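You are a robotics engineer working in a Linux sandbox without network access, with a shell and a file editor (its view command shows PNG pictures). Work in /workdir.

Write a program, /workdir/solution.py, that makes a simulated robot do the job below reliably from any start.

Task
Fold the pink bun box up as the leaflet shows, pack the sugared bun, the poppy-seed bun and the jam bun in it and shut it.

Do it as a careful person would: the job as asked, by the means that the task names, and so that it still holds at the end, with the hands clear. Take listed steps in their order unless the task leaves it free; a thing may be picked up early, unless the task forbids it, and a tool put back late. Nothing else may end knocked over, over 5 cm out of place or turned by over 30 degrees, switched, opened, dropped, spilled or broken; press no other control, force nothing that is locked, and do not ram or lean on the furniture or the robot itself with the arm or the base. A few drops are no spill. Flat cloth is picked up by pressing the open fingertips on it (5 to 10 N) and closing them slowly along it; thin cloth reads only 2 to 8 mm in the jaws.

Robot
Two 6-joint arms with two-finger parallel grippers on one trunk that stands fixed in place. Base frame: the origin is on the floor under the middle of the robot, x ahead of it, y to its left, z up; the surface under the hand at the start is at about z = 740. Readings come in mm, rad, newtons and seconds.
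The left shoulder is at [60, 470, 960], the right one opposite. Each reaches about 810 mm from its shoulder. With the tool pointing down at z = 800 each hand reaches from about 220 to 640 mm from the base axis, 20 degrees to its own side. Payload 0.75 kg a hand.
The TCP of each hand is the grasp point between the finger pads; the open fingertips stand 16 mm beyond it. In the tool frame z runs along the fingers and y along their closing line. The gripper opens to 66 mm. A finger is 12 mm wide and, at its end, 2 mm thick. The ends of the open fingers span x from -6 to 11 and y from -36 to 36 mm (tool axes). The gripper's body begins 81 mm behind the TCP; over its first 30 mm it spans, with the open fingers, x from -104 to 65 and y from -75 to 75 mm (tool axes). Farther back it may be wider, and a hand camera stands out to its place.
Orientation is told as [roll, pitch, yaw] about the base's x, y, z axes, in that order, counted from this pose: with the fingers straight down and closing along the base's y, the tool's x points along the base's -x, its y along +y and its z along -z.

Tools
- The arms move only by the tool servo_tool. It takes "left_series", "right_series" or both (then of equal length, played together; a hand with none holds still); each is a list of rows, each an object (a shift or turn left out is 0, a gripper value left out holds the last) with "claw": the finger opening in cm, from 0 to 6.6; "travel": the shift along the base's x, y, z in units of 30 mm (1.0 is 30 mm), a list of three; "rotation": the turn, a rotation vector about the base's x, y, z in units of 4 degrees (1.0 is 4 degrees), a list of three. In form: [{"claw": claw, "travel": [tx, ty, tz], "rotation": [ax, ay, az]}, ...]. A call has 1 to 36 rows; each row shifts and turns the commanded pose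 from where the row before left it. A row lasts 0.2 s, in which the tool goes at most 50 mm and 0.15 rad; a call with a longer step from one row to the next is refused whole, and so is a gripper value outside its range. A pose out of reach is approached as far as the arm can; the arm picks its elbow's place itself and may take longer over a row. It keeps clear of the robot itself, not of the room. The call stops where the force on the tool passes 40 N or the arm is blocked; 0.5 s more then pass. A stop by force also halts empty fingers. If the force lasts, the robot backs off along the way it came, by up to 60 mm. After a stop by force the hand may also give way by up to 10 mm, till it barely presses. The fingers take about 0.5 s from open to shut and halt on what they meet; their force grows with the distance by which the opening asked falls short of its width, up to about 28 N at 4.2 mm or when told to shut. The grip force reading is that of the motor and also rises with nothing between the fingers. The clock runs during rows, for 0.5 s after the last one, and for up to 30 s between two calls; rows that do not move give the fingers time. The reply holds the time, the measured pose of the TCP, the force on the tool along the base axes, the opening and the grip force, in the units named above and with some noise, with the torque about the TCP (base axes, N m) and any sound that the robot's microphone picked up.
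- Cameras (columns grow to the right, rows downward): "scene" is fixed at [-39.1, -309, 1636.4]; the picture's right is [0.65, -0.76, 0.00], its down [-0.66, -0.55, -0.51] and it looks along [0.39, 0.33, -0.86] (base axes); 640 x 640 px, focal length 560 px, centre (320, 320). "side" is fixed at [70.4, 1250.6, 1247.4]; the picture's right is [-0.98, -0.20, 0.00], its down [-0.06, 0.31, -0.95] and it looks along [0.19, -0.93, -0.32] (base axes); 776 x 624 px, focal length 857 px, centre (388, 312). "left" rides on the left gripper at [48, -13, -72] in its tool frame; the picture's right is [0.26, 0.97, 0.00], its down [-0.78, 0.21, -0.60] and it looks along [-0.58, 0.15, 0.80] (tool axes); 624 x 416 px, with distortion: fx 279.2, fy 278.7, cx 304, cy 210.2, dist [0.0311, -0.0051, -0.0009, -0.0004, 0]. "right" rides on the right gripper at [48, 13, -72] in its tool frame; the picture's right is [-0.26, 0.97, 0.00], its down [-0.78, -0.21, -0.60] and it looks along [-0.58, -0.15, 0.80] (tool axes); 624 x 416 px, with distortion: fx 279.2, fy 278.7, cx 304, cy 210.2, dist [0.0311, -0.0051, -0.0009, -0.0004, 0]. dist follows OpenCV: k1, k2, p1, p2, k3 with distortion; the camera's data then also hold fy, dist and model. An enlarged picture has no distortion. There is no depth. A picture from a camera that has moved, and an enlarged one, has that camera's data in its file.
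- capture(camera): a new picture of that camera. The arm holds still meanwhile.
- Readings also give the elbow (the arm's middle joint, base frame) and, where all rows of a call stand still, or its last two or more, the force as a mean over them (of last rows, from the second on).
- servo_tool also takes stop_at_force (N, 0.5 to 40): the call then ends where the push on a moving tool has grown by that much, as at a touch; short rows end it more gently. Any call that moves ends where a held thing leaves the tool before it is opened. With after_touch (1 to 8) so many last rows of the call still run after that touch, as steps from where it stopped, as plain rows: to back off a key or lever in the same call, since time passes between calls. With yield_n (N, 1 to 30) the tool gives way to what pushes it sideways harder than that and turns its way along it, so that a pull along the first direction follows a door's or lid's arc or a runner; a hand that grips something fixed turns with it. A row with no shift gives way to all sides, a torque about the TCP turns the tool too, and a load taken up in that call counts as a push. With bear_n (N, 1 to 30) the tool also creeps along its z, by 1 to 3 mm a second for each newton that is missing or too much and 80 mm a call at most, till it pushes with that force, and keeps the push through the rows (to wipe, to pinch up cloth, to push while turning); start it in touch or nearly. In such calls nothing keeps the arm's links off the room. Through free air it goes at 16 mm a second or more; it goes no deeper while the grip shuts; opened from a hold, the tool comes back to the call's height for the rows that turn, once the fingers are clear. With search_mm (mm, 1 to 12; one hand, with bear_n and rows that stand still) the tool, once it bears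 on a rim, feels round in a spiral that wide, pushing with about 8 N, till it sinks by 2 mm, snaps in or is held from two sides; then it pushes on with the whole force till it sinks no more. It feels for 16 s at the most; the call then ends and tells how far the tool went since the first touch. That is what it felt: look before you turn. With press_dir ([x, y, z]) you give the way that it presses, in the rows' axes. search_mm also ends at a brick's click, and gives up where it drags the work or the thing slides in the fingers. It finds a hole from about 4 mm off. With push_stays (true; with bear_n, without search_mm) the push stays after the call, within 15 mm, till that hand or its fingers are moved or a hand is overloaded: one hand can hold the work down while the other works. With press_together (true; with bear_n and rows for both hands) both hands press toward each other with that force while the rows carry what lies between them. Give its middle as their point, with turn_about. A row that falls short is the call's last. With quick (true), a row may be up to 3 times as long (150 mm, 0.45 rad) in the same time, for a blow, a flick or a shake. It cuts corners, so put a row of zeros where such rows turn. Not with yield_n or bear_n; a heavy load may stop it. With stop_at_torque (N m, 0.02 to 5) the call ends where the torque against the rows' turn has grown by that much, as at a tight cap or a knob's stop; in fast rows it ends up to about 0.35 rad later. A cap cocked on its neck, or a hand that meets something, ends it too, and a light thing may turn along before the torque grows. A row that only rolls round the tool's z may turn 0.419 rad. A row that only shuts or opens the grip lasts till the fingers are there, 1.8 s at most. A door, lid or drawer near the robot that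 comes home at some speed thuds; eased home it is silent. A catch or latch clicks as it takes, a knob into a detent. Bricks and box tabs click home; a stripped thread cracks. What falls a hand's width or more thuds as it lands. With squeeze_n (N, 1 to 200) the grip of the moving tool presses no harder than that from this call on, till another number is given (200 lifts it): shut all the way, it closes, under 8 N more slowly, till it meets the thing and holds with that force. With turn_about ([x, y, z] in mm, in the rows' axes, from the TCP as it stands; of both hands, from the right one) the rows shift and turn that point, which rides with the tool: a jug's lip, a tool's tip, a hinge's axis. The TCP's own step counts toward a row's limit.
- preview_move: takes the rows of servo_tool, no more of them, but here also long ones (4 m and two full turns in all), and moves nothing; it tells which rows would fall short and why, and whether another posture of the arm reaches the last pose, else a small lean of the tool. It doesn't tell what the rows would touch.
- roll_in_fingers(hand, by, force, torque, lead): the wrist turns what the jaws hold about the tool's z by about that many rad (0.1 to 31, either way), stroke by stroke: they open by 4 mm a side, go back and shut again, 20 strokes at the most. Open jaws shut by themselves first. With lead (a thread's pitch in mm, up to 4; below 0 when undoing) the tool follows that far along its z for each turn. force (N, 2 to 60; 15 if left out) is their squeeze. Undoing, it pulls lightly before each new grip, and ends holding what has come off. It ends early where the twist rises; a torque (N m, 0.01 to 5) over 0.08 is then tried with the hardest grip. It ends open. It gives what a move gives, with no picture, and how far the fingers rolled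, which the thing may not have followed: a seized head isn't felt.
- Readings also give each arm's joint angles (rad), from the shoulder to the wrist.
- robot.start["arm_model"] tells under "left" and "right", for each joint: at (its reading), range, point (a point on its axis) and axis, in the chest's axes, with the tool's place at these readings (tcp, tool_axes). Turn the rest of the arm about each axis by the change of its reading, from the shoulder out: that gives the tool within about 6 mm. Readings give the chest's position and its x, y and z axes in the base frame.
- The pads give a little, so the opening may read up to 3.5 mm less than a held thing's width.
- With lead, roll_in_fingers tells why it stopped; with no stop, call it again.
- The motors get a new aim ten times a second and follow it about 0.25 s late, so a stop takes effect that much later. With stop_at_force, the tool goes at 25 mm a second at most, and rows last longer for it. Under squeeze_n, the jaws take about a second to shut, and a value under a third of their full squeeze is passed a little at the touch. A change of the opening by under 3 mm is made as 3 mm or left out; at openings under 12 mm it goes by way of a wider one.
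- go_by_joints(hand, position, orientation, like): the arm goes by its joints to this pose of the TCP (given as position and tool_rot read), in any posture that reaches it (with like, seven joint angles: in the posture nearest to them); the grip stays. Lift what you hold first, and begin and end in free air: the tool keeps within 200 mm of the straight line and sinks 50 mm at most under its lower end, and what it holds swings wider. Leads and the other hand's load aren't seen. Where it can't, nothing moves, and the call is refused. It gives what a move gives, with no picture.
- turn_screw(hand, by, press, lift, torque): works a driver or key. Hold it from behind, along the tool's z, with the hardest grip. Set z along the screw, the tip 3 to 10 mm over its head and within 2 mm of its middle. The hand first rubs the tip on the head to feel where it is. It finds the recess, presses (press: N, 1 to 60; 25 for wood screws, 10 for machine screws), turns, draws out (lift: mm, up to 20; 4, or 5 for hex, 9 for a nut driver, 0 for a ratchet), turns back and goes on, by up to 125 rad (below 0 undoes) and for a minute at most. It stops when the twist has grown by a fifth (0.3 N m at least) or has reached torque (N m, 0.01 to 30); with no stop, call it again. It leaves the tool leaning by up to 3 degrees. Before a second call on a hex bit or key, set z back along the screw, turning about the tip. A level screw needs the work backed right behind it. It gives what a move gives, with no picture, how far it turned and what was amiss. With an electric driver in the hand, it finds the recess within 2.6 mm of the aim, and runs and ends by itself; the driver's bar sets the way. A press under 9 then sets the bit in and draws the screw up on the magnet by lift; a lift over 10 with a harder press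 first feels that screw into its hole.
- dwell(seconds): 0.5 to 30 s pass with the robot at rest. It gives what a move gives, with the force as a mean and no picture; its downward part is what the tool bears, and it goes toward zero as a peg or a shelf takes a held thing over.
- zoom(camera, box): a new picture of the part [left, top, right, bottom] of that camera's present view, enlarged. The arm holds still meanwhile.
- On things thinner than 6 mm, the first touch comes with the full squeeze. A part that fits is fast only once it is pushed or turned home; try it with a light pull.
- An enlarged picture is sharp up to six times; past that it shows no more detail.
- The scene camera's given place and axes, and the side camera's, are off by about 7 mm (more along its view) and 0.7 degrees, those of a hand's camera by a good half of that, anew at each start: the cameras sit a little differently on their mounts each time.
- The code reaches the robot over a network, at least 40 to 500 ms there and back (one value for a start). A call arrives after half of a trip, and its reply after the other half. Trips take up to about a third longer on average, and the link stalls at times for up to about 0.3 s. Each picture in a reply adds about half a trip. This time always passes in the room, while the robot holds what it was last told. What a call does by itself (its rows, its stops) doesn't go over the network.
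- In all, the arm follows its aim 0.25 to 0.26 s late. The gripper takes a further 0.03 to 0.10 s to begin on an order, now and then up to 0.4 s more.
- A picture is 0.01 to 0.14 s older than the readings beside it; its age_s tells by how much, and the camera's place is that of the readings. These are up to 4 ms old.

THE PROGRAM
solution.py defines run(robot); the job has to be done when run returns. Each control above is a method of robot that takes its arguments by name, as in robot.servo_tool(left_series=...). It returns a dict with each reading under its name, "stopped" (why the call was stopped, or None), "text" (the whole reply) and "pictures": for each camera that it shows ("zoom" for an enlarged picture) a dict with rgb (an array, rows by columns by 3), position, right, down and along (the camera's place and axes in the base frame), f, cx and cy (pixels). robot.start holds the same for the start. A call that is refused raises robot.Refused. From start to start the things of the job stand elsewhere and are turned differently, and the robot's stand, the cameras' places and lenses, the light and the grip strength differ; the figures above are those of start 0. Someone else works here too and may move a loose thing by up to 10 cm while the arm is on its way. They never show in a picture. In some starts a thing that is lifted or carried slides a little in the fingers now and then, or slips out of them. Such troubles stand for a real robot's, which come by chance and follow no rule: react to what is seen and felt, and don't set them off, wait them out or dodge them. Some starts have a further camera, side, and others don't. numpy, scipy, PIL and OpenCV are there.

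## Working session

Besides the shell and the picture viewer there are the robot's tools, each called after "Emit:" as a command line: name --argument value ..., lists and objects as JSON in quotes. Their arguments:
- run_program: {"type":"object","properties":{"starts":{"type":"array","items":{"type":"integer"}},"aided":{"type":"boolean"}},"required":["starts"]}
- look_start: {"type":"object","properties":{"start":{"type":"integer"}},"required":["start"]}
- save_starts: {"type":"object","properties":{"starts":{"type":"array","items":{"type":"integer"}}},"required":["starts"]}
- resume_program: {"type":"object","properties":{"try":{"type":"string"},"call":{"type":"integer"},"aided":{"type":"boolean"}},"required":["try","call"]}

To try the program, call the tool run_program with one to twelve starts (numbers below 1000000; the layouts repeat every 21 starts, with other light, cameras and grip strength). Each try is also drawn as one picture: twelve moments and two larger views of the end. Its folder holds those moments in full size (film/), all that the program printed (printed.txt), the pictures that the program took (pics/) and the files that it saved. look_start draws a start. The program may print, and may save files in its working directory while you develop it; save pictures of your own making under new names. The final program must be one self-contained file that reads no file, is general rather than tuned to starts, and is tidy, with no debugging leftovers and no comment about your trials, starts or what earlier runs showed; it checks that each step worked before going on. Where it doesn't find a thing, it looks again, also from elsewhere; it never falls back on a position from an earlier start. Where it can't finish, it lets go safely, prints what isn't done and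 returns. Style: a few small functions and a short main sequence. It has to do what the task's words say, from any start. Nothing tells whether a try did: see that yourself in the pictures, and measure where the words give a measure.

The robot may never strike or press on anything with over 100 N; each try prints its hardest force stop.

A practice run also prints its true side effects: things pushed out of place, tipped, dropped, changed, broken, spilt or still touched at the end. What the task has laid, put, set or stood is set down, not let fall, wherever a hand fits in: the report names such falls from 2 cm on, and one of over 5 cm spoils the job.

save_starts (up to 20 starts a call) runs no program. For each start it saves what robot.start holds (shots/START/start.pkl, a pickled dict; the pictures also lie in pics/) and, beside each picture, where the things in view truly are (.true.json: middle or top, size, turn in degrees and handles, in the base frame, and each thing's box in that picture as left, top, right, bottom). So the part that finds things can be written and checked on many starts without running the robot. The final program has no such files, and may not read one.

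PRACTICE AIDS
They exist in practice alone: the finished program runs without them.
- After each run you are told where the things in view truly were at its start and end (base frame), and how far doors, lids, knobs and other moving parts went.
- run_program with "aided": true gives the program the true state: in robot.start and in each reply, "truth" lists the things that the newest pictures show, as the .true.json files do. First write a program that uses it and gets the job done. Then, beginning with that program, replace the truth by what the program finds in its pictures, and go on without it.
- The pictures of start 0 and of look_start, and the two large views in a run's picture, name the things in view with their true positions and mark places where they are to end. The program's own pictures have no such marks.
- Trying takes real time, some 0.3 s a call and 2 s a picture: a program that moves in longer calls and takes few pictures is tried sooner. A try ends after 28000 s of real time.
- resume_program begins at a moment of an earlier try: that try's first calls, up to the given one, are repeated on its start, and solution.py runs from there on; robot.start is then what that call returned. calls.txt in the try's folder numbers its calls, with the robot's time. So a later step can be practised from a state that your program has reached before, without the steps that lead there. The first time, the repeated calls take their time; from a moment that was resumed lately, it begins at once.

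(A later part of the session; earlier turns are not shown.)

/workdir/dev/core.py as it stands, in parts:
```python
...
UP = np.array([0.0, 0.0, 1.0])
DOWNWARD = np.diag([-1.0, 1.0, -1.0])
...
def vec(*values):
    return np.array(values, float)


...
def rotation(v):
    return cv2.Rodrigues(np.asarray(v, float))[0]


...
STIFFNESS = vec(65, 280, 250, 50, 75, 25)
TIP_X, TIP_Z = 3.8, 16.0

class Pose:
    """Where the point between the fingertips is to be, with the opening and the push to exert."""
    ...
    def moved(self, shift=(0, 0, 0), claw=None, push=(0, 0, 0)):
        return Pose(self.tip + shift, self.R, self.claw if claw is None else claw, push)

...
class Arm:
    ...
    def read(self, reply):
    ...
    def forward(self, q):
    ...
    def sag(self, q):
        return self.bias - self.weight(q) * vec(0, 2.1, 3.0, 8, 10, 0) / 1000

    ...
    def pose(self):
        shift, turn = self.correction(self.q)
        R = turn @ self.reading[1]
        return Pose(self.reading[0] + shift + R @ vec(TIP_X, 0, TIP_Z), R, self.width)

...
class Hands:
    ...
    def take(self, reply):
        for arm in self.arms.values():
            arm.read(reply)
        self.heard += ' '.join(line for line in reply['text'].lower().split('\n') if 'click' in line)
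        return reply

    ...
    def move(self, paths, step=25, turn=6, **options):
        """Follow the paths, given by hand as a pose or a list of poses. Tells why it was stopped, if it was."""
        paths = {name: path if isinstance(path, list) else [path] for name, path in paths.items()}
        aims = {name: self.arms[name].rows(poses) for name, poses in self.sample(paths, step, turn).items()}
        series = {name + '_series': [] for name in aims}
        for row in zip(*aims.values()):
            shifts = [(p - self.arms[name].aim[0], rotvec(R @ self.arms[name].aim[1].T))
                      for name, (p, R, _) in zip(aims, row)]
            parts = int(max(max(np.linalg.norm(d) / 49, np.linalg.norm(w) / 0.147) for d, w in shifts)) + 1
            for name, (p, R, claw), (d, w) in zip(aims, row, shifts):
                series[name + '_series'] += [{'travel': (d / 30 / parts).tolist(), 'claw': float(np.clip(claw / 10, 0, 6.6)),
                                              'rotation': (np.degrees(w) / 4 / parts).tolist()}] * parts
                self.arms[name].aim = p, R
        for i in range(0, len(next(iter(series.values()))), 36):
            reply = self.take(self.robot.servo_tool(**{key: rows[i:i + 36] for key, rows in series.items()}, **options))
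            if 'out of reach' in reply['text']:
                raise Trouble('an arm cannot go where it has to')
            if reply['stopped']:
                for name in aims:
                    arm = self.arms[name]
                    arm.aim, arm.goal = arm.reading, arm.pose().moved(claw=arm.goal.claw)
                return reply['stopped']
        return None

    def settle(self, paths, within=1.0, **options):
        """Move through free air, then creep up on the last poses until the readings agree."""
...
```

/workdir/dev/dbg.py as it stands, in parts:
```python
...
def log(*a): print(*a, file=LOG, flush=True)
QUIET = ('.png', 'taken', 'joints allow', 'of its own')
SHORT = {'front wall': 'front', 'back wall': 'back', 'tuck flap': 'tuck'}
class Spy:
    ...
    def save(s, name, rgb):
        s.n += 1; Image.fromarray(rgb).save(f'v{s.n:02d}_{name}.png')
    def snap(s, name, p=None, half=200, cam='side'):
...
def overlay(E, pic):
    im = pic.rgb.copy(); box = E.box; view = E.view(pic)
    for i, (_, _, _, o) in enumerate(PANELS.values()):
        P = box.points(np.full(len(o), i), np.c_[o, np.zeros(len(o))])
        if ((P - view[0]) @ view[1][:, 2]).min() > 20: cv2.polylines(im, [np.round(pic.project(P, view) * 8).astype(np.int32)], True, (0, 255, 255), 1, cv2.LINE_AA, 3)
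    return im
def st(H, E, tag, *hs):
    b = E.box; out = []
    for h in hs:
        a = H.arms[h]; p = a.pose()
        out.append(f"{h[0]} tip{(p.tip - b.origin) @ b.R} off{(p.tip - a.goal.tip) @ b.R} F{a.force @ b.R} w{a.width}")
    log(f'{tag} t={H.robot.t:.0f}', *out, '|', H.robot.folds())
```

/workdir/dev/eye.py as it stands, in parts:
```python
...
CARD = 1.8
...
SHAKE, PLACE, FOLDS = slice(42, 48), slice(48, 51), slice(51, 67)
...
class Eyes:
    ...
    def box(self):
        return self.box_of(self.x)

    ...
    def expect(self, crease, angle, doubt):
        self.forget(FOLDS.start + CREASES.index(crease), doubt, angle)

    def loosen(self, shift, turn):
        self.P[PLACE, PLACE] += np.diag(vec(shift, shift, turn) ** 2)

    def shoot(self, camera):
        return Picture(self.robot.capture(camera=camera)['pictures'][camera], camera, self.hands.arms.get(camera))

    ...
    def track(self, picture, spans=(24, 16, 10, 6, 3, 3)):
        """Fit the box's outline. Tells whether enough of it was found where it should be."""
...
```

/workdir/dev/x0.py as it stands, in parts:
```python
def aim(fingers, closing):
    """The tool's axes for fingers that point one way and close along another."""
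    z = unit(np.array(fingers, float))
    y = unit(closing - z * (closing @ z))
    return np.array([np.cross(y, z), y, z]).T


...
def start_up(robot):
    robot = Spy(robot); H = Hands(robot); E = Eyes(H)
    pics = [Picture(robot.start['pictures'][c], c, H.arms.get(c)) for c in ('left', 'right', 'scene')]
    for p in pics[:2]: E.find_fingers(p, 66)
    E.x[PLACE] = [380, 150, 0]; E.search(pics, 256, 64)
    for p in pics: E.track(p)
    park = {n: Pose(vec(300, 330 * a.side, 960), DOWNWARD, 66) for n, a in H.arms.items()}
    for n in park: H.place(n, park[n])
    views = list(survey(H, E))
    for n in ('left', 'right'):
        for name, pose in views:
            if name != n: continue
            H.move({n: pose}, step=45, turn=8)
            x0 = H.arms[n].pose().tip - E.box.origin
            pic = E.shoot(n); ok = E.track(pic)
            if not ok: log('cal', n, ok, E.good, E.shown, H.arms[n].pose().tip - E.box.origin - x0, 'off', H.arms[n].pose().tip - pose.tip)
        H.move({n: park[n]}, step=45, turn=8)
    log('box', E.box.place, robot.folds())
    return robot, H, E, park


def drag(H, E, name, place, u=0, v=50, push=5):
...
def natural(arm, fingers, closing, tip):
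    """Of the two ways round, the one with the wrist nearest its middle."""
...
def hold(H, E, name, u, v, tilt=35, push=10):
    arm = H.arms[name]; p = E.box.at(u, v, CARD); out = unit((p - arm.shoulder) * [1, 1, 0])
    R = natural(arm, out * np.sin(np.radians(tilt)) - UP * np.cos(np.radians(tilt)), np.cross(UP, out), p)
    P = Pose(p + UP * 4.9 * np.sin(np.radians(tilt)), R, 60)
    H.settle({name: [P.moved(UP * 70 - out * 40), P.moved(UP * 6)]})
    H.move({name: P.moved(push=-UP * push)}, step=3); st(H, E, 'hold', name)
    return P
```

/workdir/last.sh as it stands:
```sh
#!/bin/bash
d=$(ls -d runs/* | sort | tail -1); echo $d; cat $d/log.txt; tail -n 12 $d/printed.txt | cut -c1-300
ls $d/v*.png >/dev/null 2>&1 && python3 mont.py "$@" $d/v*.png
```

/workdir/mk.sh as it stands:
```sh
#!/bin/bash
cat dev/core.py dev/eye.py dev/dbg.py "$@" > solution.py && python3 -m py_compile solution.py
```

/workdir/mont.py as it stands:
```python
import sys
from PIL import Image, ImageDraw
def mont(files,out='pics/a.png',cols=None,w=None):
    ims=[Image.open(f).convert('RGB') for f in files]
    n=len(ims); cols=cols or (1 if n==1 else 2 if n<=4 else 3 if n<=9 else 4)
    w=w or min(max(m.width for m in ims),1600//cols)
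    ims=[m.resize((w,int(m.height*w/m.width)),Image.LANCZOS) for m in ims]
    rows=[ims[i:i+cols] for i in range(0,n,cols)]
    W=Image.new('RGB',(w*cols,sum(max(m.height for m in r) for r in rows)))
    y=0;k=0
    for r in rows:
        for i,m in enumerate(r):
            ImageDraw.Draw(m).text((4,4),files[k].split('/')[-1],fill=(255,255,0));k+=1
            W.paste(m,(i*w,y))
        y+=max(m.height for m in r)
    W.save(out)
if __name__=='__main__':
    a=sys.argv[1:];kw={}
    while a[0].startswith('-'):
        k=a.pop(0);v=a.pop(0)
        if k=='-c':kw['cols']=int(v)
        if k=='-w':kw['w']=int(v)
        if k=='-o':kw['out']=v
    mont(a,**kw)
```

```bash
cd /workdir && ./last.sh -c 3
```

```text
runs/014_start14
box [320.6  95.9   8.4] [319.0, 96.0, 741.0] 8 t0 
press t=42 l tip[-0.6 51.5  0.5] off[-0.6  1.5 -1.3] F[-0.2  1.2  8.5] w65.7 | [319.0, 96.0, 741.0] 8 t0 
dragged t=44 l tip[29.2 45.9  0.8] off[-9.3 -3.  -1. ] F[-3.  -0.7  5.1] w66.0 | [343.0, 94.0, 741.0] 5 t0 
True [347.7  95.2   5.7] [344.0, 94.0, 741.0] 5 t0 
hold t=60 r tip[-21.4 -74.7   3.4] off[-1.4 -2.7 -1.2] F[-2.4 -3.3 13.6] w60.0 | [345.0, 95.0, 741.0] 5 t0 
push t=66 l tip[-81.  120.   -0.2] off[-2.   1.2 -1.3] F[-0.6  8.5  1.6] w66.0 | [345.0, 95.0, 741.0] 5 t0 
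a35 t=68 l tip[-80.9 112.   27.2] off[-1.9  1.9 -1.7] F[-2.9  9.5  3.3] w66.0 | [345.0, 95.0, 741.0] 5 t0 lfe=34
wait t=71 l tip[-80.8 111.7  27.4] off[-1.8  1.7 -1.5] F[-1.9  8.9  3.3] w66.0 | [345.0, 95.0, 741.0] 5 t0 lfe=34
free t=73 l tip[-78.3 121.7  85. ] off[ 0.7  1.8 -0.8] F[-0.3 -0.8 -1.1] w66.0 | [345.0, 95.0, 741.0] 5 t0 lfe=14
push t=80 l tip[ 78.4 119.    3.8] off[-0.6 -0.3 -1.9] F[0.5 5.5 2. ] w66.0 | [346.0, 95.0, 741.0] 5 t0 lfe?=14
a35 t=81 l tip[ 78.2 111.1  31.3] off[-0.8  0.5 -2.1] F[-1.3  4.9  1.2] w66.0 | [346.0, 95.0, 741.0] 5 t0 lbe=33 lfe?=14
wait t=84 l tip[ 78.2 110.9  31.5] off[-0.8  0.3 -1.9] F[-1.8  5.7  2.1] w66.0 | [346.0, 95.0, 741.0] 5 t0 lbe=34 lfe?=14
free t=86 l tip[ 80.1 122.2  89.4] off[ 1.1  1.8 -1. ] F[ 2.3 -0.3 -0.7] w66.0 | [346.0, 95.0, 741.0] 5 t0 lbe=14 lfe?=14
push t=94 l tip[ -1.5 199.8  -0.2] off[-1.5  1.8 -1.9] F[-0.9  8.7  5.1] w66.0 | [346.0, 95.0, 741.0] 5 t0 lbe=14 lfe=14
a30 t=95 l tip[ -4.1 173.9  62.2] off[-4.1 -7.3 -2.2] F[ 0.1  0.3 -0.2] w66.0 | [346.0, 95.0, 741.0] 5 t0 lbe=14 lfe=14 lt=2 li=2
wait t=98 l tip[ -4.  173.7  62.4] off[-4.  -7.6 -2. ] F[-0.5 -0.  -1.2] w66.0 | [346.0, 95.0, 741.0] 5 t0 lbe=14 lfe=14 lt=2 li=2
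free t=100 l tip[ -0.6 191.6 118.6] off[-0.6 -0.1 -1.7] F[ 1.7 -1.1 -1.3] w66.0 | [346.0, 95.0, 741.0] 5 t0 lbe?=14 lfe=14 lt=2 li=2
down t=117 l tip[176.3 121.4  -0.9] off[-2.7  1.4 -1.9] F[ 1.1 -0.5 13.3] w65.4 | [345.0, 93.0, 741.0] 5 t0 lbe=14 lfe=14 lt=2 li=2
shut t=122 l tip[176.1 119.3  -0.7] off[-2.9 -0.8 -1.7] F[-1.8  0.8  9.9] w60.0 | [345.0, 94.0, 741.0] 5 t0 lbe=14 lfe=14 lt=2 li=2
a25 t=125 l tip[176.9 116.3  12.5] off[-2.1  0.6 -2.6] F[ 1.4 -3.1 12.1] w56.4 | [345.0, 93.0, 741.0] 5 t0 lw=29 lbe=14 lfe=14 lt=2 li=2
wait t=128 l tip[176.9 116.3  12.5] off[-2.1  0.6 -2.6] F[ 2.  -2.  12.7] w56.4 | [345.0, 93.0, 741.0] 5 t0 lw=29 lbe=14 lfe=14 lt=2 li=2
free t=132 l tip[178.4 125.3  83.6] off[-0.6 -0.4 -1.5] F[ 4.8 -3.4 -0.9] w65.4 | [345.0, 92.0, 741.0] 5 t0 lw=11 lbe=14 lfe=14 lt=2 li=2
  File "solution.py", line 757, in run
    pinch(b.at(220, 55), U, 56, 12, 5, 20)
    ~~~~~^^^^^^^^^^^^^^^^^^^^^^^^^^^^^^^^^
  File "solution.py", line 737, in pinch
    ax = np.cross(out, UP); R0 = natural(L, -UP, out, hinge + out * length)
                                 ~~~~~~~^^^^^^^^^^^^^^^^^^^^^^^^^^^^^^^^^^^
  File "solution.py", line 708, in natural
    if best is None: raise Trouble('no way round')
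                     ^^^^^^^^^^^^^^^^^^^^^^^^^^^^^
<run_path>.Trouble: no way round
```

```bash
cd /workdir && ls runs/008_start0/*.png && python3 mont.py -c 3 -w 500 runs/008_start0/v04_g.png runs/008_start0/v06_g.png runs/008_start0/v08_g.png
```

```text
runs/008_start0/film.png
runs/008_start0/v01_l.png
runs/008_start0/v02_tipz.png
runs/008_start0/v03_tipz.png
runs/008_start0/v04_g.png
runs/008_start0/v05_g.png
runs/008_start0/v06_g.png
runs/008_start0/v07_g.png
runs/008_start0/v08_g.png
runs/008_start0/v09_g.png
```

View /workdir/pics/a.png

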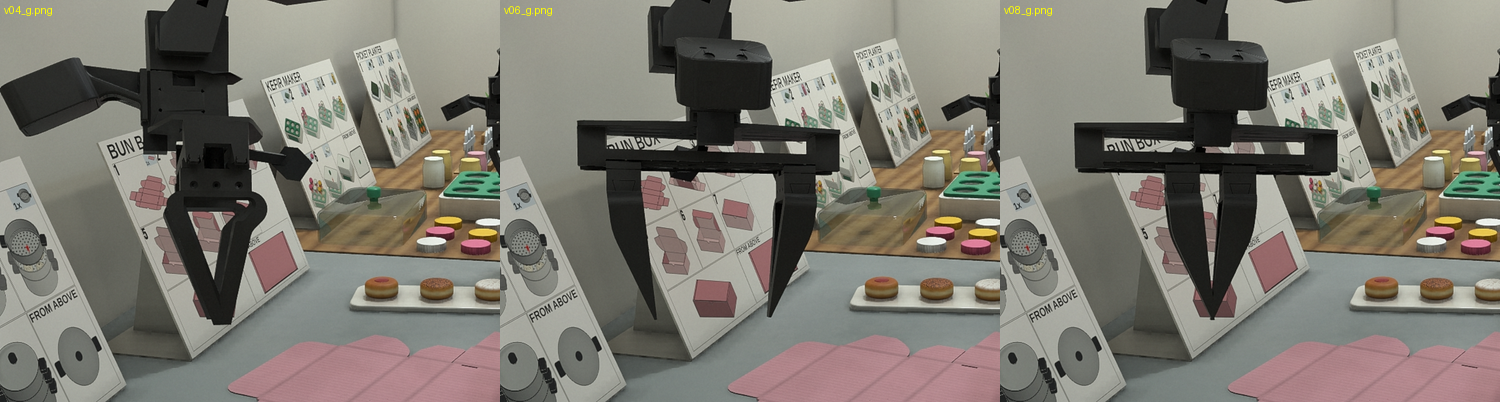

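```bash
cd /workdir && cat >> dev/x0.py <<'E'


def sind(a): return np.sin(np.radians(a))
def cosd(a): return np.cos(np.radians(a))
def turn(axis, a): return rotation(axis * np.radians(a))


def pinch(H, E, name, hinge, out, length, top, push=14, squeeze=6, gap=2.5, sign=None, rise=0):
    L = H.arms[name]; robot = H.robot
    ax = np.cross(out, UP); R0 = natural(L, -UP, out, hinge + out * length) if sign is None else aim(-UP, out * sign)
    inner = hinge + out * (length + gap - 66) + UP * CARD
    def at(a, w, push=0, claw=66):
        R = turn(ax, a); return Pose(inner + R @ (out * w / 2), R @ R0, claw, -UP * push)
    H.settle({name: [at(-1.4, 66).moved(UP * 70), at(-1.4, 66).moved(UP * 5)]})
    H.move({name: at(-1.4, 66, push)}, step=2); st(H, E, 'down', name)
    H.take(robot.servo_tool(**{name + '_series': [{'claw': 0}] * 2}, squeeze_n=squeeze)); st(H, E, 'shut', name); L.goal.claw = 0
    H.move({name: [at(a, 63, push, 0) for a in np.linspace(0, top, 5)[1:]]}, turn=6); robot.capture(camera='scene'); st(H, E, f'a{top}', name)
    robot.snap('p', hinge + UP * 40, 170)
    H.take(robot.servo_tool(**{name + '_series': [{'claw': 6.6}] * 2}, squeeze_n=200)); L.goal.claw = 66
    H.move({name: [L.goal.moved(UP * 3), L.goal.moved(-L.goal.R[:, 2] * 80)]}); st(H, E, 'free', name)
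E
cat > dev/e9.py <<'E'
def run(robot):
    robot, H, E, park = start_up(robot); drag(H, E, 'left', (385, 130, -2), push=9); b = E.box; L = H.arms['left']
    U, V = b.R[:, 0], b.R[:, 1]
    pinch(H, E, 'left', b.at(53.5, 110), U, 59.6, 48)
    robot.capture(camera='scene'); a0 = robot.truth['back']['now']
    H.move({'left': Pose(b.at(0, 200, 200), L.goal.R)})
    # sweep by the tuck's root
    R = aim(-V * sind(55) - UP * cosd(55), U)
    def at(a, v=78, r=178, off=14): return Pose(b.at(53.5 + r * cosd(a) + off * sind(a), v, r * sind(a) - off * cosd(a)), R, 0)
    H.move({'left': [at(a0, 190).moved(UP * 60), at(a0, 130, off=25), at(a0, off=25)]}); robot.snap('s', b.at(100, 0, 80), 260); st(H, E, 'under', 'left')
    for a in (50, 70, 90, 110, 125):
        H.move({'left': at(a, off=6, r=170)}, step=12); robot.capture(camera='scene'); st(H, E, f'sw{a}', 'left')
        if a in (70, 125): robot.snap('s', b.at(60, 0, 80), 260)
    H.move({'left': [at(80), at(80, 200)]}, step=20); robot.capture(camera='scene'); st(H, E, 'free', 'left')
    H.move({'left': Pose(b.at(-100, 200, 180), aim(-UP, U), 66)})
    robot.capture(camera='scene'); t = robot.truth['box']
    for k in ('back', 'lid'): E.expect(k, robot.truth[k]['now'], 5)
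    E.loosen(10, 4); pic = E.shoot('left'); log(E.track(pic), E.good, E.shown, E.box.place, E.x[FOLDS]); robot.save('h', overlay(E, pic)); b = E.box; U, V = b.R[:, 0], b.R[:, 1]
    pinch(H, E, 'left', b.at(-53.5, 0), -U, 50.6, 25, gap=4)
    robot.snap('s', b.at(0, 0, 60), 260)
E
./mk.sh dev/x0.py dev/e9.py
```

```text
(no output)
```

Emit:
run_program --starts '[14]' --aided true

```text
start 14: the program ran to its end; ended at 114 s after 75 calls; force stops 1, the hardest at 40 N; side effects: none; picture: runs/015_start14/film.png
truly, at the start (base frame, mm): pink bun box middle [319.0, 96.0, 741.0], turned -82.0 degrees; sugared bun middle [524.0, -184.0, 762.0], turned 21.0 degrees; pink bun box inside top [323.0, 96.0, 742.0], turned -82.0 degrees; poppy-seed bun middle [554.0, -263.0, 762.0], turned 91.0 degrees; jam bun middle [584.0, -342.0, 762.0], turned 161.0 degrees; pink bun box back wall middle [402.0, 108.0, 741.0], turned to -0.0 degrees (shut 90.0, open 0.0); bun platter middle [554.0, -263.0, 745.0], turned -159.0 degrees; pink bun box front wall middle [235.0, 84.0, 741.0], turned to 0.0 degrees (shut 90.0, open 0.0); pink bun box left outer wall middle [299.0, 232.0, 741.0], turned to -0.0 degrees (shut 90.0, open 0.0); pink bun box left back ear middle [383.0, 233.0, 741.0], turned to 0.0 degrees (shut 90.0, open 0.0); pink bun box right outer wall middle [338.0, -40.0, 741.0], turned to -0.0 degrees (shut 90.0, open 0.0); pink bun box right back ear middle [418.0, -18.0, 741.0], turned to 0.0 degrees (shut 90.0, open 0.0); pink bun box lid middle [485.0, 119.0, 741.0], turned to -0.0 degrees (shut 90.0, open 0.0); pink bun box left front ear middle [219.0, 210.0, 741.0], turned to -0.0 degrees (shut 90.0, open 0.0); pink bun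 box left wall top middle [295.0, 264.0, 741.0], turned to 0.0 degrees (shut 90.0, open 0.0); pink bun box right front ear middle [254.0, -41.0, 741.0], turned to -0.0 degrees (shut 90.0, open 0.0)
truly, at the end (base frame, mm): pink bun box middle [309.0, 175.0, 744.0], turned -82.0 degrees; sugared bun middle [524.0, -184.0, 762.0], turned 21.0 degrees; pink bun box inside top [313.0, 175.0, 745.0], turned -82.0 degrees; poppy-seed bun middle [554.0, -263.0, 762.0], turned 91.0 degrees; jam bun middle [584.0, -342.0, 762.0], turned 161.0 degrees; pink bun box right outer wall middle [328.0, 39.0, 744.0], turned to 0.1 degrees (shut 90.0, open 0.0); pink bun box right back ear middle [409.0, 60.0, 742.0], turned to 1.0 degrees (shut 90.0, open 0.0); pink bun box back wall middle [393.0, 186.0, 742.0], turned to 4.3 degrees (shut 90.0, open 0.0); pink bun box right wall top middle [333.0, 6.0, 744.0], turned to 0.5 degrees (shut 90.0, open 0.0); pink bun box right front ear middle [245.0, 37.0, 749.0], turned to 0.1 degrees (shut 90.0, open 0.0); pink bun box front wall middle [226.0, 163.0, 749.0], turned to 0.4 degrees (shut 90.0, open 0.0); pink bun box right inner wall middle [337.0, -27.0, 745.0], turned to 0.5 degrees (shut 90.0, open 0.0); pink bun box right lid wing middle [493.0, 78.0, 742.0], turned to 0.9 degrees (shut 90.0, open 0.0); pink bun box lid middle [476.0, 198.0, 742.0], turned to -1.5 degrees (shut 90.0, open 0.0); pink bun box left back ear middle [374.0, 312.0, 742.0], turned to 0.1 degrees (shut 90.0, open 0.0); pink bun box left outer wall middle [291.0, 310.0, 744.0], turned to 0.3 degrees (shut 90.0, open 0.0)
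truly, parts that move: pink bun box back wall turns from 90 (shut) to 0 (open) degrees: -0 at the start, -0 to 4.9 on the way, 4.3 at the end; pink bun box front wall turns from 90 (shut) to 0 (open) degrees: 0 at the start, 0 to 0.4 on the way, 0.4 at the end; pink bun box left outer wall turns from 90 (shut) to 0 (open) degrees: -0 at the start, -4.2 to 0.4 on the way, 0.3 at the end; pink bun box left back ear turns from 90 (shut) to 0 (open) degrees: 0 at the start, 0 to 6.7 on the way, 0.1 at the end; pink bun box right outer wall turns from 90 (shut) to 0 (open) degrees: -0 at the start, -0 to 0.3 on the way, 0.1 at the end; pink bun box right back ear turns from 90 (shut) to 0 (open) degrees: 0 at the start, 0 to 1 on the way, 1 at the end; pink bun box lid turns from 90 (shut) to 0 (open) degrees: -0 at the start, -1.9 to 0.1 on the way, -1.5 at the end; pink bun box left front ear turns from 90 (shut) to 0 (open) degrees: -0 at the start, -0.3 to -0 on the way, 0 at the end
```

```bash
cd /workdir && ./last.sh -c 4
```

```text
runs/015_start14
box [320.5  96.1   8.4] [319.0, 96.0, 741.0] 8 t0 
press t=43 l tip[-1.4 50.8  0.4] off[-1.4  0.8 -1.4] F[-0.2 -0.1  8.8] w65.4 | [319.0, 95.0, 741.0] 8 t0 
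dragged t=46 l tip[68.6 68.2  0.1] off[-9.1 -5.2 -1.7] F[-2.1 -2.1  4.9] w66.0 | [373.0, 118.0, 741.0] 2 t0 
True [377.4 122.3   1.8] [374.0, 120.0, 741.0] 1 t0 
down t=56 l tip[ 81.2 111.   -0.7] off[-1.4  1.  -1.7] F[ 0.4  1.  13.4] w65.4 | [373.0, 119.0, 741.0] 2 t0 
shut t=58 l tip[ 82.7 111.3  -0.8] off[ 0.1  1.3 -1.8] F[0.1 0.5 9.4] w57.3 | [370.0, 121.0, 741.0] 1 t0 
  TEXT 60.5 stopped in row 9 (left hand): the held thing left the tool; the commanded pose is now the measured one
  STOP 60.5 stopped in row 9 (left hand): the held thing left the tool; the commanded pose is now the measured one
a48 t=60 l tip[ 66.2 113.5  13.2] off[0. 0. 0.] F[-1.6 -0.1 -1.5] w39.6 | [372.0, 122.0, 743.0] 4 t2 back=5 lid=-1 lbe=7
free t=64 l tip[ 21.4 106.8  82.7] off[ 6.3 -5.4  8. ] F[ 2.1 -1.9 -2.8] w65.7 | [322.0, 112.0, 787.0] 5 t14 back=5 lid=-1 lbe=5 lo=-4
  TEXT 71.0 stops so far: 1, the hardest at 40 N
  TEXT 71.0 stopped in row 20 (left hand): the force on the tool passed its limit at 40 N (the readings are from after the stop); the commanded pose is now the measured one
  STOP 71.0 stopped in row 20 (left hand): the force on the tool passed its limit at 40 N (the readings are from after the stop); the commanded pose is now the me
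under t=71 l tip[250.9 114.    2.8] off[0. 0. 0.] F[ 7.3 -2.6 -0.3] w0.0 | [306.0, 175.0, 743.0] 7 t2 back=3 lid=-2 li?=-1 rw=1 rbe=1
  TEXT 74.9 stops so far: 1, the hardest at 40 N
sw50 t=75 l tip[173.8  80.9 139.5] off[ 6.5  2.9 13.1] F[ 4.6  0.2 -1.5] w0.0 | [306.0, 175.0, 743.0] 7 t2 back=3 lid=-2 li?=-1 rw=1 rbe=1
  TEXT 77.0 stops so far: 1, the hardest at 40 N
sw70 t=77 l tip[123.1  79.6 171.7] off[ 5.8  1.6 14. ] F[ 3.6 -0.3 -0.5] w0.0 | [306.0, 175.0, 743.0] 7 t2 back=3 lid=-2 li?=-1 rw=1 rbe=1
  TEXT 79.4 stops so far: 1, the hardest at 40 N
sw90 t=79 l tip[ 64.7  81.5 184.7] off[ 5.2  3.5 14.7] F[ 1.1 -0.1 -0.8] w0.0 | [306.0, 175.0, 743.0] 7 t2 back=3 lid=-2 li?=-1 rw=1 rbe=1
  TEXT 81.5 stops so far: 1, the hardest at 40 N
sw110 t=82 l tip[  6.9  79.9 178. ] off[ 5.9  1.9 16.2] F[ 2.3 -1.7 -0.6] w0.0 | [306.0, 175.0, 743.0] 7 t2 back=3 lid=-2 li?=-1 rw=1 rbe=1
  TEXT 83.3 stops so far: 1, the hardest at 40 N
sw125 t=83 l tip[-33.8  80.3 157.9] off[ 5.3  2.3 15.2] F[ 0.6 -0.3 -0.3] w0.0 | [306.0, 175.0, 743.0] 7 t2 back=3 lid=-2 li=-1 rw?=1 rbe=1
  TEXT 87.7 stops so far: 1, the hardest at 40 N
free t=88 l tip[103.  201.5 187.7] off[ 4.8  1.5 14.8] F[ 1.4  0.5 -0.2] w0.0 | [306.0, 175.0, 743.0] 7 t2 back=3 lid=-2 li=-1 rw=1 rbe?=1
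  TEXT 90.8 stops so far: 1, the hardest at 40 N
False 40 353 [377.4 122.3   1.8] [-0.1  3.3 -1.9  0.   0.1  0.   0.   0.   0.1  0.1  0.   0.   0.   0.1  0.1  0.1]
  TEXT 94.8 stops so far: 1, the hardest at 40 N
  TEXT 96.0 stops so far: 1, the hardest at 40 N
  TEXT 97.4 stops so far: 1, the hardest at 40 N
  TEXT 98.5 stops so far: 1, the hardest at 40 N
  TEXT 99.7 stops so far: 1, the hardest at 40 N
  TEXT 101.3 stops so far: 1, the hardest at 40 N
down t=101 l tip[-75.1   1.9   3.1] off[0.  1.9 2.1] F[ 1.7 -2.7  0.3] w66.0 | [306.0, 175.0, 742.0] 7 t1 back=3 lid=-2 li?=-1 rw=1 rbe=1
  TEXT 106.3 stops so far: 1, the hardest at 40 N
shut t=106 l tip[-76.2   3.6   1.5] off[-1.1  3.6  0.5] F[ 1.6 -2.6 -0.7] w0.3 | [307.0, 175.0, 741.0] 7 t1 back=3 lid=-2 li?=-1 rw=1 rbe=1
  TEXT 108.8 stops so far: 1, the hardest at 40 N
a25 t=109 l tip[-70.    4.1  13.9] off[ 0.6  4.1 -1.2] F[-2.8  4.6  0. ] w0.3 | [307.0, 175.0, 743.0] 7 t2 back=3 lid=-2 li?=-1 rw=1 rbe=1
  TEXT 111.0 stops so far: 1, the hardest at 40 N
  TEXT 113.4 stops so far: 1, the hardest at 40 N
free t=113 l tip[-33.3  -4.7  97.2] off[ 3.6 -4.7  9.6] F[ 4.6 -5.  -0.2] w65.7 | [309.0, 175.0, 744.0] 8 t3 back=4 lid=-2 li?=-1 rw=1 rbe=1
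```

View /workdir/pics/a.png

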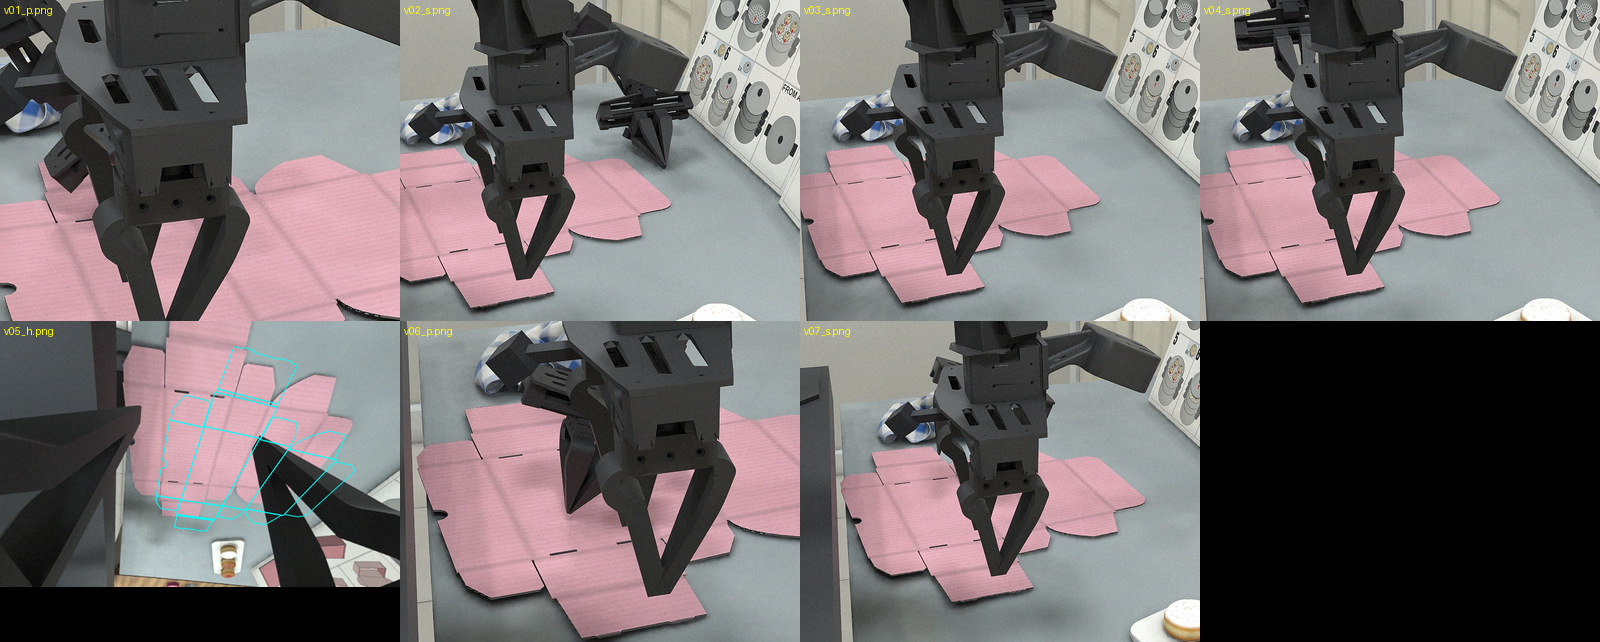

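```bash
cd /workdir && sed -i "s/QUIET = ('.png',/QUIET = ('.png', 'stops so far', 'stopped in row',/" dev/dbg.py && python3 - <<'E'
s=open('dev/core.py').read()
s=s.replace("arm.aim, arm.goal = arm.reading, arm.pose().moved(claw=arm.goal.claw)","arm.aim, arm.goal = arm.forward(arm.q + arm.sag(arm.q))[:2], arm.pose().moved(claw=arm.goal.claw)")
open('dev/core.py','w').write(s)
s=open('dev/x0.py').read()
s=s.replace("vec(300, 330 * a.side, 960)","vec(260, 400 * a.side, 1050)")
open('dev/x0.py','w').write(s)
E
cat > dev/e10.py <<'E'
def run(robot):
    robot, H, E, park = start_up(robot); drag(H, E, 'left', (385, 110, 2), push=9); b = E.box; L = H.arms['left']
    U, V = b.R[:, 0], b.R[:, 1]
    def through(hinge, out, length, tops, z=22):
        R = natural(L, -UP, out, hinge + out * length)
        def at(a, push=0):
            x = length * cosd(a) - .098 * (length * sind(a) - z) if a < 84 else z * cosd(a) / sind(a)
            return Pose(hinge + out * (x + 1 - 33) + UP * z, R, 66, -out * push)
        for top in tops:
            H.move({'left': at(top, 2)}, step=5); robot.capture(camera='scene'); st(H, E, f'to{top}', 'left')
            H.move({'left': at(max(30, top - 70))}, step=10); st(H, E, f'  rel', 'left')
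        H.take(robot.dwell(seconds=20)); st(H, E, f'  wait', 'left')
        H.move({'left': L.goal.moved(UP * 90)})
    def lift(hinge, out, length, P, lean, top, step):
        n = -out * np.cos(np.radians(lean)) + UP * np.sin(np.radians(lean))
        R = natural(L, -out * np.sin(np.radians(lean)) - UP * np.cos(np.radians(lean)), n, hinge + out * length)
        def at(a, gap=0, push=0, down=0):
            d = out * np.cos(np.radians(a)) + UP * np.sin(np.radians(a))
            return Pose(hinge + d * (length + gap) + n * 33, R, 66, -d * push - UP * down)
        H.settle({'left': [at(0, 5).moved(UP * 60), at(0, 4).moved(UP * 5)]})
        H.move({'left': [at(0, 3, down=4), at(0, 0, 3, down=4), at(0, 0, P, down=3)]}, step=2); robot.capture(camera='left'); st(H, E, 'push', 'left')
        for a in range(10, top + 1, 10):
            H.move({'left': at(a, 0, P)}, step=step); st(H, E, f'a{a}', 'left')
    pinch(H, E, 'left', b.at(-53.5, 0), -U, 50.6, 35, gap=4, push=22, squeeze=12)
    H.move({'left': Pose(b.at(-60, 150, 150), DOWNWARD, 66)}); E.expect('front', robot.truth['front']['now'], 5)
    E.loosen(10, 4); pic = E.shoot('left'); log(E.track(pic), E.good, E.shown, E.box.place, E.x[FOLDS]); robot.save('h', overlay(E, pic)); b = E.box; U, V = b.R[:, 0], b.R[:, 1]
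    P0 = hold(H, E, 'right', 20, -72, push=14)
    lift(b.at(79, 103.5), V, 48.3, 6, 2, 50, 12)
    H.move({'left': L.goal.moved(V * 8)}); 
    through(b.at(79, 103.5, 1), V, 48.3, (60, 90, 110, 130, 150))
    robot.snap('s', b.at(0, 0, 60), 260)
E
./mk.sh dev/x0.py dev/e10.py
```

```text
(no output)
```

Emit:
run_program --starts '[14]' --aided true

```text
start 14: the program ran to its end; ended at 152 s after 78 calls; force stops 0; side effects: bb box is still touched; picture: runs/016_start14/film.png
truly, at the start (base frame, mm): pink bun box middle [319.0, 96.0, 741.0], turned -82.0 degrees; sugared bun middle [524.0, -184.0, 762.0], turned 21.0 degrees; pink bun box inside top [323.0, 96.0, 742.0], turned -82.0 degrees; poppy-seed bun middle [554.0, -263.0, 762.0], turned 91.0 degrees; jam bun middle [584.0, -342.0, 762.0], turned 161.0 degrees; pink bun box back wall middle [402.0, 108.0, 741.0], turned to -0.0 degrees (shut 90.0, open 0.0); bun platter middle [554.0, -263.0, 745.0], turned -159.0 degrees; pink bun box front wall middle [235.0, 84.0, 741.0], turned to 0.0 degrees (shut 90.0, open 0.0); pink bun box left outer wall middle [299.0, 232.0, 741.0], turned to -0.0 degrees (shut 90.0, open 0.0); pink bun box left back ear middle [383.0, 233.0, 741.0], turned to 0.0 degrees (shut 90.0, open 0.0); pink bun box right outer wall middle [338.0, -40.0, 741.0], turned to -0.0 degrees (shut 90.0, open 0.0); pink bun box right back ear middle [418.0, -18.0, 741.0], turned to 0.0 degrees (shut 90.0, open 0.0); pink bun box lid middle [485.0, 119.0, 741.0], turned to -0.0 degrees (shut 90.0, open 0.0); pink bun box left front ear middle [219.0, 210.0, 741.0], turned to -0.0 degrees (shut 90.0, open 0.0); pink bun box left wall top middle [295.0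, 264.0, 741.0], turned to 0.0 degrees (shut 90.0, open 0.0); pink bun box right front ear middle [254.0, -41.0, 741.0], turned to -0.0 degrees (shut 90.0, open 0.0)
truly, at the end (base frame, mm): pink bun box middle [377.0, 98.0, 741.0], turned -88.0 degrees; sugared bun middle [524.0, -184.0, 762.0], turned 21.0 degrees; pink bun box inside top [381.0, 99.0, 742.0], turned -88.0 degrees; poppy-seed bun middle [554.0, -263.0, 762.0], turned 91.0 degrees; jam bun middle [584.0, -342.0, 762.0], turned 161.0 degrees; pink bun box right outer wall middle [380.0, -39.0, 741.0], turned to 0.1 degrees (shut 90.0, open 0.0); pink bun box right back ear middle [463.0, -26.0, 741.0], turned to 0.3 degrees (shut 90.0, open 0.0); pink bun box right wall top middle [381.0, -72.0, 741.0], turned to -0.1 degrees (shut 90.0, open 0.0); pink bun box back wall middle [461.0, 101.0, 741.0], turned to 0.0 degrees (shut 90.0, open 0.0); pink bun box right front ear middle [297.0, -31.0, 741.0], turned to 0.4 degrees (shut 90.0, open 0.0); pink bun box front wall middle [293.0, 96.0, 741.0], turned to 0.5 degrees (shut 90.0, open 0.0); pink bun box right inner wall middle [382.0, -105.0, 741.0], turned to -0.1 degrees (shut 90.0, open 0.0); pink bun box left back ear middle [456.0, 226.0, 749.0], turned to 20.7 degrees (shut 90.0, open 0.0); pink bun box left outer wall middle [373.0, 235.0, 741.0], turned to -0.0 degrees (shut 90.0, open 0.0); pink bun box right lid wing middle [549.0, -18.0, 741.0], turned to 0.2 degrees (shut 90.0, open 0.0); pink bun box left lid wing middle [542.0, 224.0, 741.0], turned to 0.1 degrees (shut 90.0, open 0.0)
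truly, parts that move: pink bun box back wall turns from 90 (shut) to 0 (open) degrees: -0 at the start, -0 to -0 on the way, 0 at the end; pink bun box front wall turns from 90 (shut) to 0 (open) degrees: 0 at the start, 0 to 0.6 on the way, 0.5 at the end; pink bun box left outer wall turns from 90 (shut) to 0 (open) degrees: -0 at the start, -0 to 0.3 on the way, -0 at the end; pink bun box left back ear turns from 90 (shut) to 0 (open) degrees: 0 at the start, 0 to 49.1 on the way, 20.7 at the end; pink bun box right outer wall turns from 90 (shut) to 0 (open) degrees: -0 at the start, -0 to 0.1 on the way, 0.1 at the end; pink bun box right back ear turns from 90 (shut) to 0 (open) degrees: 0 at the start, 0 to 0.3 on the way, 0.3 at the end; pink bun box lid turns from 90 (shut) to 0 (open) degrees: -0 at the start, -0 to -0 on the way, -0 at the end; pink bun box left front ear turns from 90 (shut) to 0 (open) degrees: -0 at the start, -0 to 0.4 on the way, 0.4 at the end
```

```bash
cd /workdir && ./last.sh -c 3
```

```text
runs/016_start14
box [320.6  95.5   8.3] [319.0, 96.0, 741.0] 8 t0 
press t=44 l tip[-0.3 50.7  0.3] off[-0.3  0.7 -1.5] F[-1.4  0.9  7.4] w65.7 | [319.0, 96.0, 741.0] 8 t0 
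dragged t=47 l tip[61.1 48.5  0.2] off[-10.2  -6.2  -1.6] F[-4.1  2.1  8.8] w66.0 | [371.0, 100.0, 741.0] 3 t0 
True [376.2 103.1   3.1] [372.0, 102.0, 741.0] 3 t0 
down t=60 l tip[-75.7   2.2  -0.6] off[-0.6  2.2 -1.6] F[ 0.2 -0.6 17.7] w65.7 | [372.0, 102.0, 741.0] 3 t0 
shut t=66 l tip[-75.5   2.   -0.6] off[-0.4  2.  -1.6] F[ 0.4 -0.9 17.3] w63.9 | [372.0, 101.0, 741.0] 3 t0 
a35 t=68 l tip[-62.8   5.8   7.8] off[  5.2   5.8 -12.1] F[ 2.8 -2.2  3.7] w20.7 | [362.0, 104.0, 741.0] 2 t0 
free t=73 l tip[-21.    0.8  86. ] off[1.1 0.8 0.6] F[ 1.8 -1.7 -0.5] w66.0 | [376.0, 98.0, 741.0] 2 t0 
True 172 173 [378.6 100.9   2.2] [ 0.5 -0.1 -0.   0.   0.1  0.   0.   0.1  0.1  0.1  0.1  0.1  0.   0.1  0.1  0.1]
hold t=88 r tip[ 19.6 -73.9   3.5] off[-0.4 -1.9 -1.1] F[-0.7 -0.4 12.8] w60.0 | [376.0, 99.0, 741.0] 2 t0 
push t=98 l tip[ 77.8 118.7  -0.1] off[-1.2 -0.1 -1.3] F[-2.6  8.6  0.6] w66.0 | [376.0, 99.0, 741.0] 2 t0 lbe=1
a10 t=99 l tip[ 79.1 117.    7.8] off[ 0.1 -1.1 -1.8] F[ 3.4  4.3 -0.5] w66.0 | [377.0, 99.0, 741.0] 2 t0 lbe=10
a20 t=100 l tip[ 79.  114.9  16.7] off[-0.  -1.  -0.9] F[ 1.   4.9 -0.1] w66.0 | [377.0, 99.0, 741.0] 2 t0 lbe=20
a30 t=101 l tip[ 78.9 110.8  25.7] off[-0.1 -1.6  0.4] F[2.4 4.4 2.2] w66.0 | [377.0, 99.0, 741.0] 2 t0 lbe=32
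a40 t=102 l tip[ 79.1 106.1  31.7] off[ 0.1 -1.4 -0.4] F[4.3 2.6 2.8] w66.0 | [377.0, 98.0, 741.0] 2 t0 lbe=41
a50 t=104 l tip[ 78.5 100.8  37. ] off[-0.5 -0.7 -1.1] F[1.7 3.7 4.4] w66.0 | [377.0, 98.0, 741.0] 2 t0 lbe=49
to60 t=107 l tip[77.5 87.  24.8] off[-1.5 -6.7  1.8] F[ 2.8 -1.9 -1. ] w66.0 | [377.0, 98.0, 741.0] 2 t0 lbe=21
  rel t=108 l tip[ 79.  113.8  23.4] off[-0.   0.6  0.4] F[-2.   0.8  0.2] w66.0 | [377.0, 98.0, 741.0] 2 t0 lbe=21
to90 t=111 l tip[76.1 64.6 24.5] off[-2.9 -6.9  1.5] F[ 2.4 -1.7 -0.5] w66.0 | [377.0, 98.0, 741.0] 2 t0 lbe=21
  rel t=114 l tip[ 77.9 113.2  23. ] off[-1.1  0.   0. ] F[-2.1  2.9  1. ] w66.0 | [377.0, 98.0, 741.0] 2 t0 lbe=21
to110 t=116 l tip[75.9 57.2 24.7] off[-3.1 -6.3  1.7] F[-0.  -0.9 -0.6] w66.0 | [377.0, 98.0, 741.0] 2 t0 lbe=21
  rel t=119 l tip[ 79.1 107.6  24.4] off[ 0.1 -0.   1.4] F[-2.5  2.  -0.3] w66.0 | [377.0, 98.0, 741.0] 2 t0 lbe=21
to130 t=122 l tip[76.  47.2 24.6] off[-3.  -5.9  1.6] F[-0.8 -0.7 -0.7] w66.0 | [377.0, 98.0, 741.0] 2 t0 lbe=21
  rel t=124 l tip[78.5 91.8 23.2] off[-0.5 -1.9  0.2] F[ 0.2 -2.6 -1.6] w66.0 | [377.0, 98.0, 741.0] 2 t0 lbe=21
to150 t=127 l tip[76.3 27.1 25.2] off[-2.7 -6.3  2.2] F[-1.7  1.8 -0.4] w66.0 | [377.0, 98.0, 741.0] 2 t0 lbe=21
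  rel t=130 l tip[78.3 77.2 24.1] off[-0.7 -0.2  1.1] F[-1.9  1.4 -0.2] w66.0 | [377.0, 98.0, 741.0] 2 t0 lbe=21
  wait t=150 l tip[79.9 75.7 25.7] off[ 0.9 -1.7  2.7] F[-1.2  1.  -0.2] w66.0 | [377.0, 98.0, 741.0] 2 t0 lbe=21
```

```bash
cd /workdir && sed -i 's/TIP_X, TIP_Z = 3.8, 16.0/TIP_X, TIP_Z = 3.8, 15.0/' dev/core.py && python3 - <<'E'
s=open('dev/e10.py').read()
a=s.index("    pinch(H, E, 'left'");b=s.index("    P0 = hold")
s=s[:a]+s[b:]
s=s.replace("""        for top in tops:
            H.move({'left': at(top, 2)}, step=5); robot.capture(camera='scene'); st(H, E, f'to{top}', 'left')
            H.move({'left': at(max(30, top - 70))}, step=10); st(H, E, f'  rel', 'left')
""","""        H.move({'left': [L.goal.moved(out * 25), at(0).moved(out * 3)]}); robot.capture(camera='scene')
        for top, wait in tops:
            H.move({'left': at(top, 1)}, step=5); st(H, E, f'to{top}', 'left')
            if wait: H.take(robot.dwell(seconds=wait))
            H.move({'left': at(0).moved(out * 3)}, step=20); st(H, E, f'  rel {wait}', 'left')
""").replace("z=22","z=9").replace("6, 2, 50, 12","6, 2, 70, 12").replace("range(10, top + 1, 10)","(35, top)").replace("(60, 90, 110, 130, 150)","((70, 0), (70, 20), (90, 0), (90, 0), (110, 0), (130, 0), (150, 0), (150, 20), (165, 0))").replace("    H.move({'left': L.goal.moved(V * 8)}); \n","")
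open('dev/e10.py','w').write(s)
E
./mk.sh dev/x0.py dev/e10.py
```

```text
(no output)
```

Emit:
run_program --starts '[14]' --aided true

```text
start 14: the program ran to its end; ended at 181 s after 67 calls; force stops 0; side effects: bb box is still touched; picture: runs/017_start14/film.png
truly, at the start (base frame, mm): pink bun box middle [319.0, 96.0, 741.0], turned -82.0 degrees; sugared bun middle [524.0, -184.0, 762.0], turned 21.0 degrees; pink bun box inside top [323.0, 96.0, 742.0], turned -82.0 degrees; poppy-seed bun middle [554.0, -263.0, 762.0], turned 91.0 degrees; jam bun middle [584.0, -342.0, 762.0], turned 161.0 degrees; pink bun box back wall middle [402.0, 108.0, 741.0], turned to -0.0 degrees (shut 90.0, open 0.0); bun platter middle [554.0, -263.0, 745.0], turned -159.0 degrees; pink bun box front wall middle [235.0, 84.0, 741.0], turned to 0.0 degrees (shut 90.0, open 0.0); pink bun box left outer wall middle [299.0, 232.0, 741.0], turned to -0.0 degrees (shut 90.0, open 0.0); pink bun box left back ear middle [383.0, 233.0, 741.0], turned to 0.0 degrees (shut 90.0, open 0.0); pink bun box right outer wall middle [338.0, -40.0, 741.0], turned to -0.0 degrees (shut 90.0, open 0.0); pink bun box right back ear middle [418.0, -18.0, 741.0], turned to 0.0 degrees (shut 90.0, open 0.0); pink bun box lid middle [485.0, 119.0, 741.0], turned to -0.0 degrees (shut 90.0, open 0.0); pink bun box left front ear middle [219.0, 210.0, 741.0], turned to -0.0 degrees (shut 90.0, open 0.0); pink bun box left wall top middle [295.0, 264.0, 741.0], turned to 0.0 degrees (shut 90.0, open 0.0); pink bun box right front ear middle [254.0, -41.0, 741.0], turned to -0.0 degrees (shut 90.0, open 0.0)
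truly, at the end (base frame, mm): pink bun box middle [377.0, 100.0, 741.0], turned -88.0 degrees; sugared bun middle [524.0, -184.0, 762.0], turned 21.0 degrees; pink bun box inside top [381.0, 101.0, 742.0], turned -88.0 degrees; poppy-seed bun middle [554.0, -263.0, 762.0], turned 91.0 degrees; jam bun middle [584.0, -342.0, 762.0], turned 161.0 degrees; pink bun box right outer wall middle [381.0, -36.0, 741.0], turned to 0.0 degrees (shut 90.0, open 0.0); pink bun box right back ear middle [464.0, -24.0, 741.0], turned to 0.0 degrees (shut 90.0, open 0.0); pink bun box left back ear middle [456.0, 205.0, 764.0], turned to 94.9 degrees (shut 90.0, open 0.0); pink bun box right wall top middle [382.0, -70.0, 741.0], turned to -0.0 degrees (shut 90.0, open 0.0); pink bun box back wall middle [461.0, 103.0, 741.0], turned to 0.0 degrees (shut 90.0, open 0.0); pink bun box right front ear middle [298.0, -29.0, 741.0], turned to 0.0 degrees (shut 90.0, open 0.0); pink bun box front wall middle [293.0, 98.0, 741.0], turned to 0.1 degrees (shut 90.0, open 0.0); pink bun box right inner wall middle [383.0, -103.0, 741.0], turned to -0.0 degrees (shut 90.0, open 0.0); pink bun box left outer wall middle [372.0, 237.0, 741.0], turned to 0.0 degrees (shut 90.0, open 0.0); pink bun box left wall top middle [371.0, 271.0, 741.0], turned to -0.0 degrees (shut 90.0, open 0.0); pink bun box left lid wing middle [542.0, 227.0, 741.0], turned to 0.1 degrees (shut 90.0, open 0.0)
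truly, parts that move: pink bun box back wall turns from 90 (shut) to 0 (open) degrees: -0 at the start, -0 to -0 on the way, 0 at the end; pink bun box front wall turns from 90 (shut) to 0 (open) degrees: 0 at the start, 0 to 0.1 on the way, 0.1 at the end; pink bun box left outer wall turns from 90 (shut) to 0 (open) degrees: -0 at the start, -0 to 0.1 on the way, 0 at the end; pink bun box left back ear turns from 90 (shut) to 0 (open) degrees: 0 at the start, 0 to 169.6 on the way, 94.9 at the end; pink bun box right outer wall turns from 90 (shut) to 0 (open) degrees: -0 at the start, -0 to 0.1 on the way, 0 at the end; pink bun box right back ear turns from 90 (shut) to 0 (open) degrees: 0 at the start, 0 to 0 on the way, 0 at the end; pink bun box lid turns from 90 (shut) to 0 (open) degrees: -0 at the start, -0 to -0 on the way, -0 at the end; pink bun box left front ear turns from 90 (shut) to 0 (open) degrees: -0 at the start, -0 to -0 on the way, 0 at the end
```

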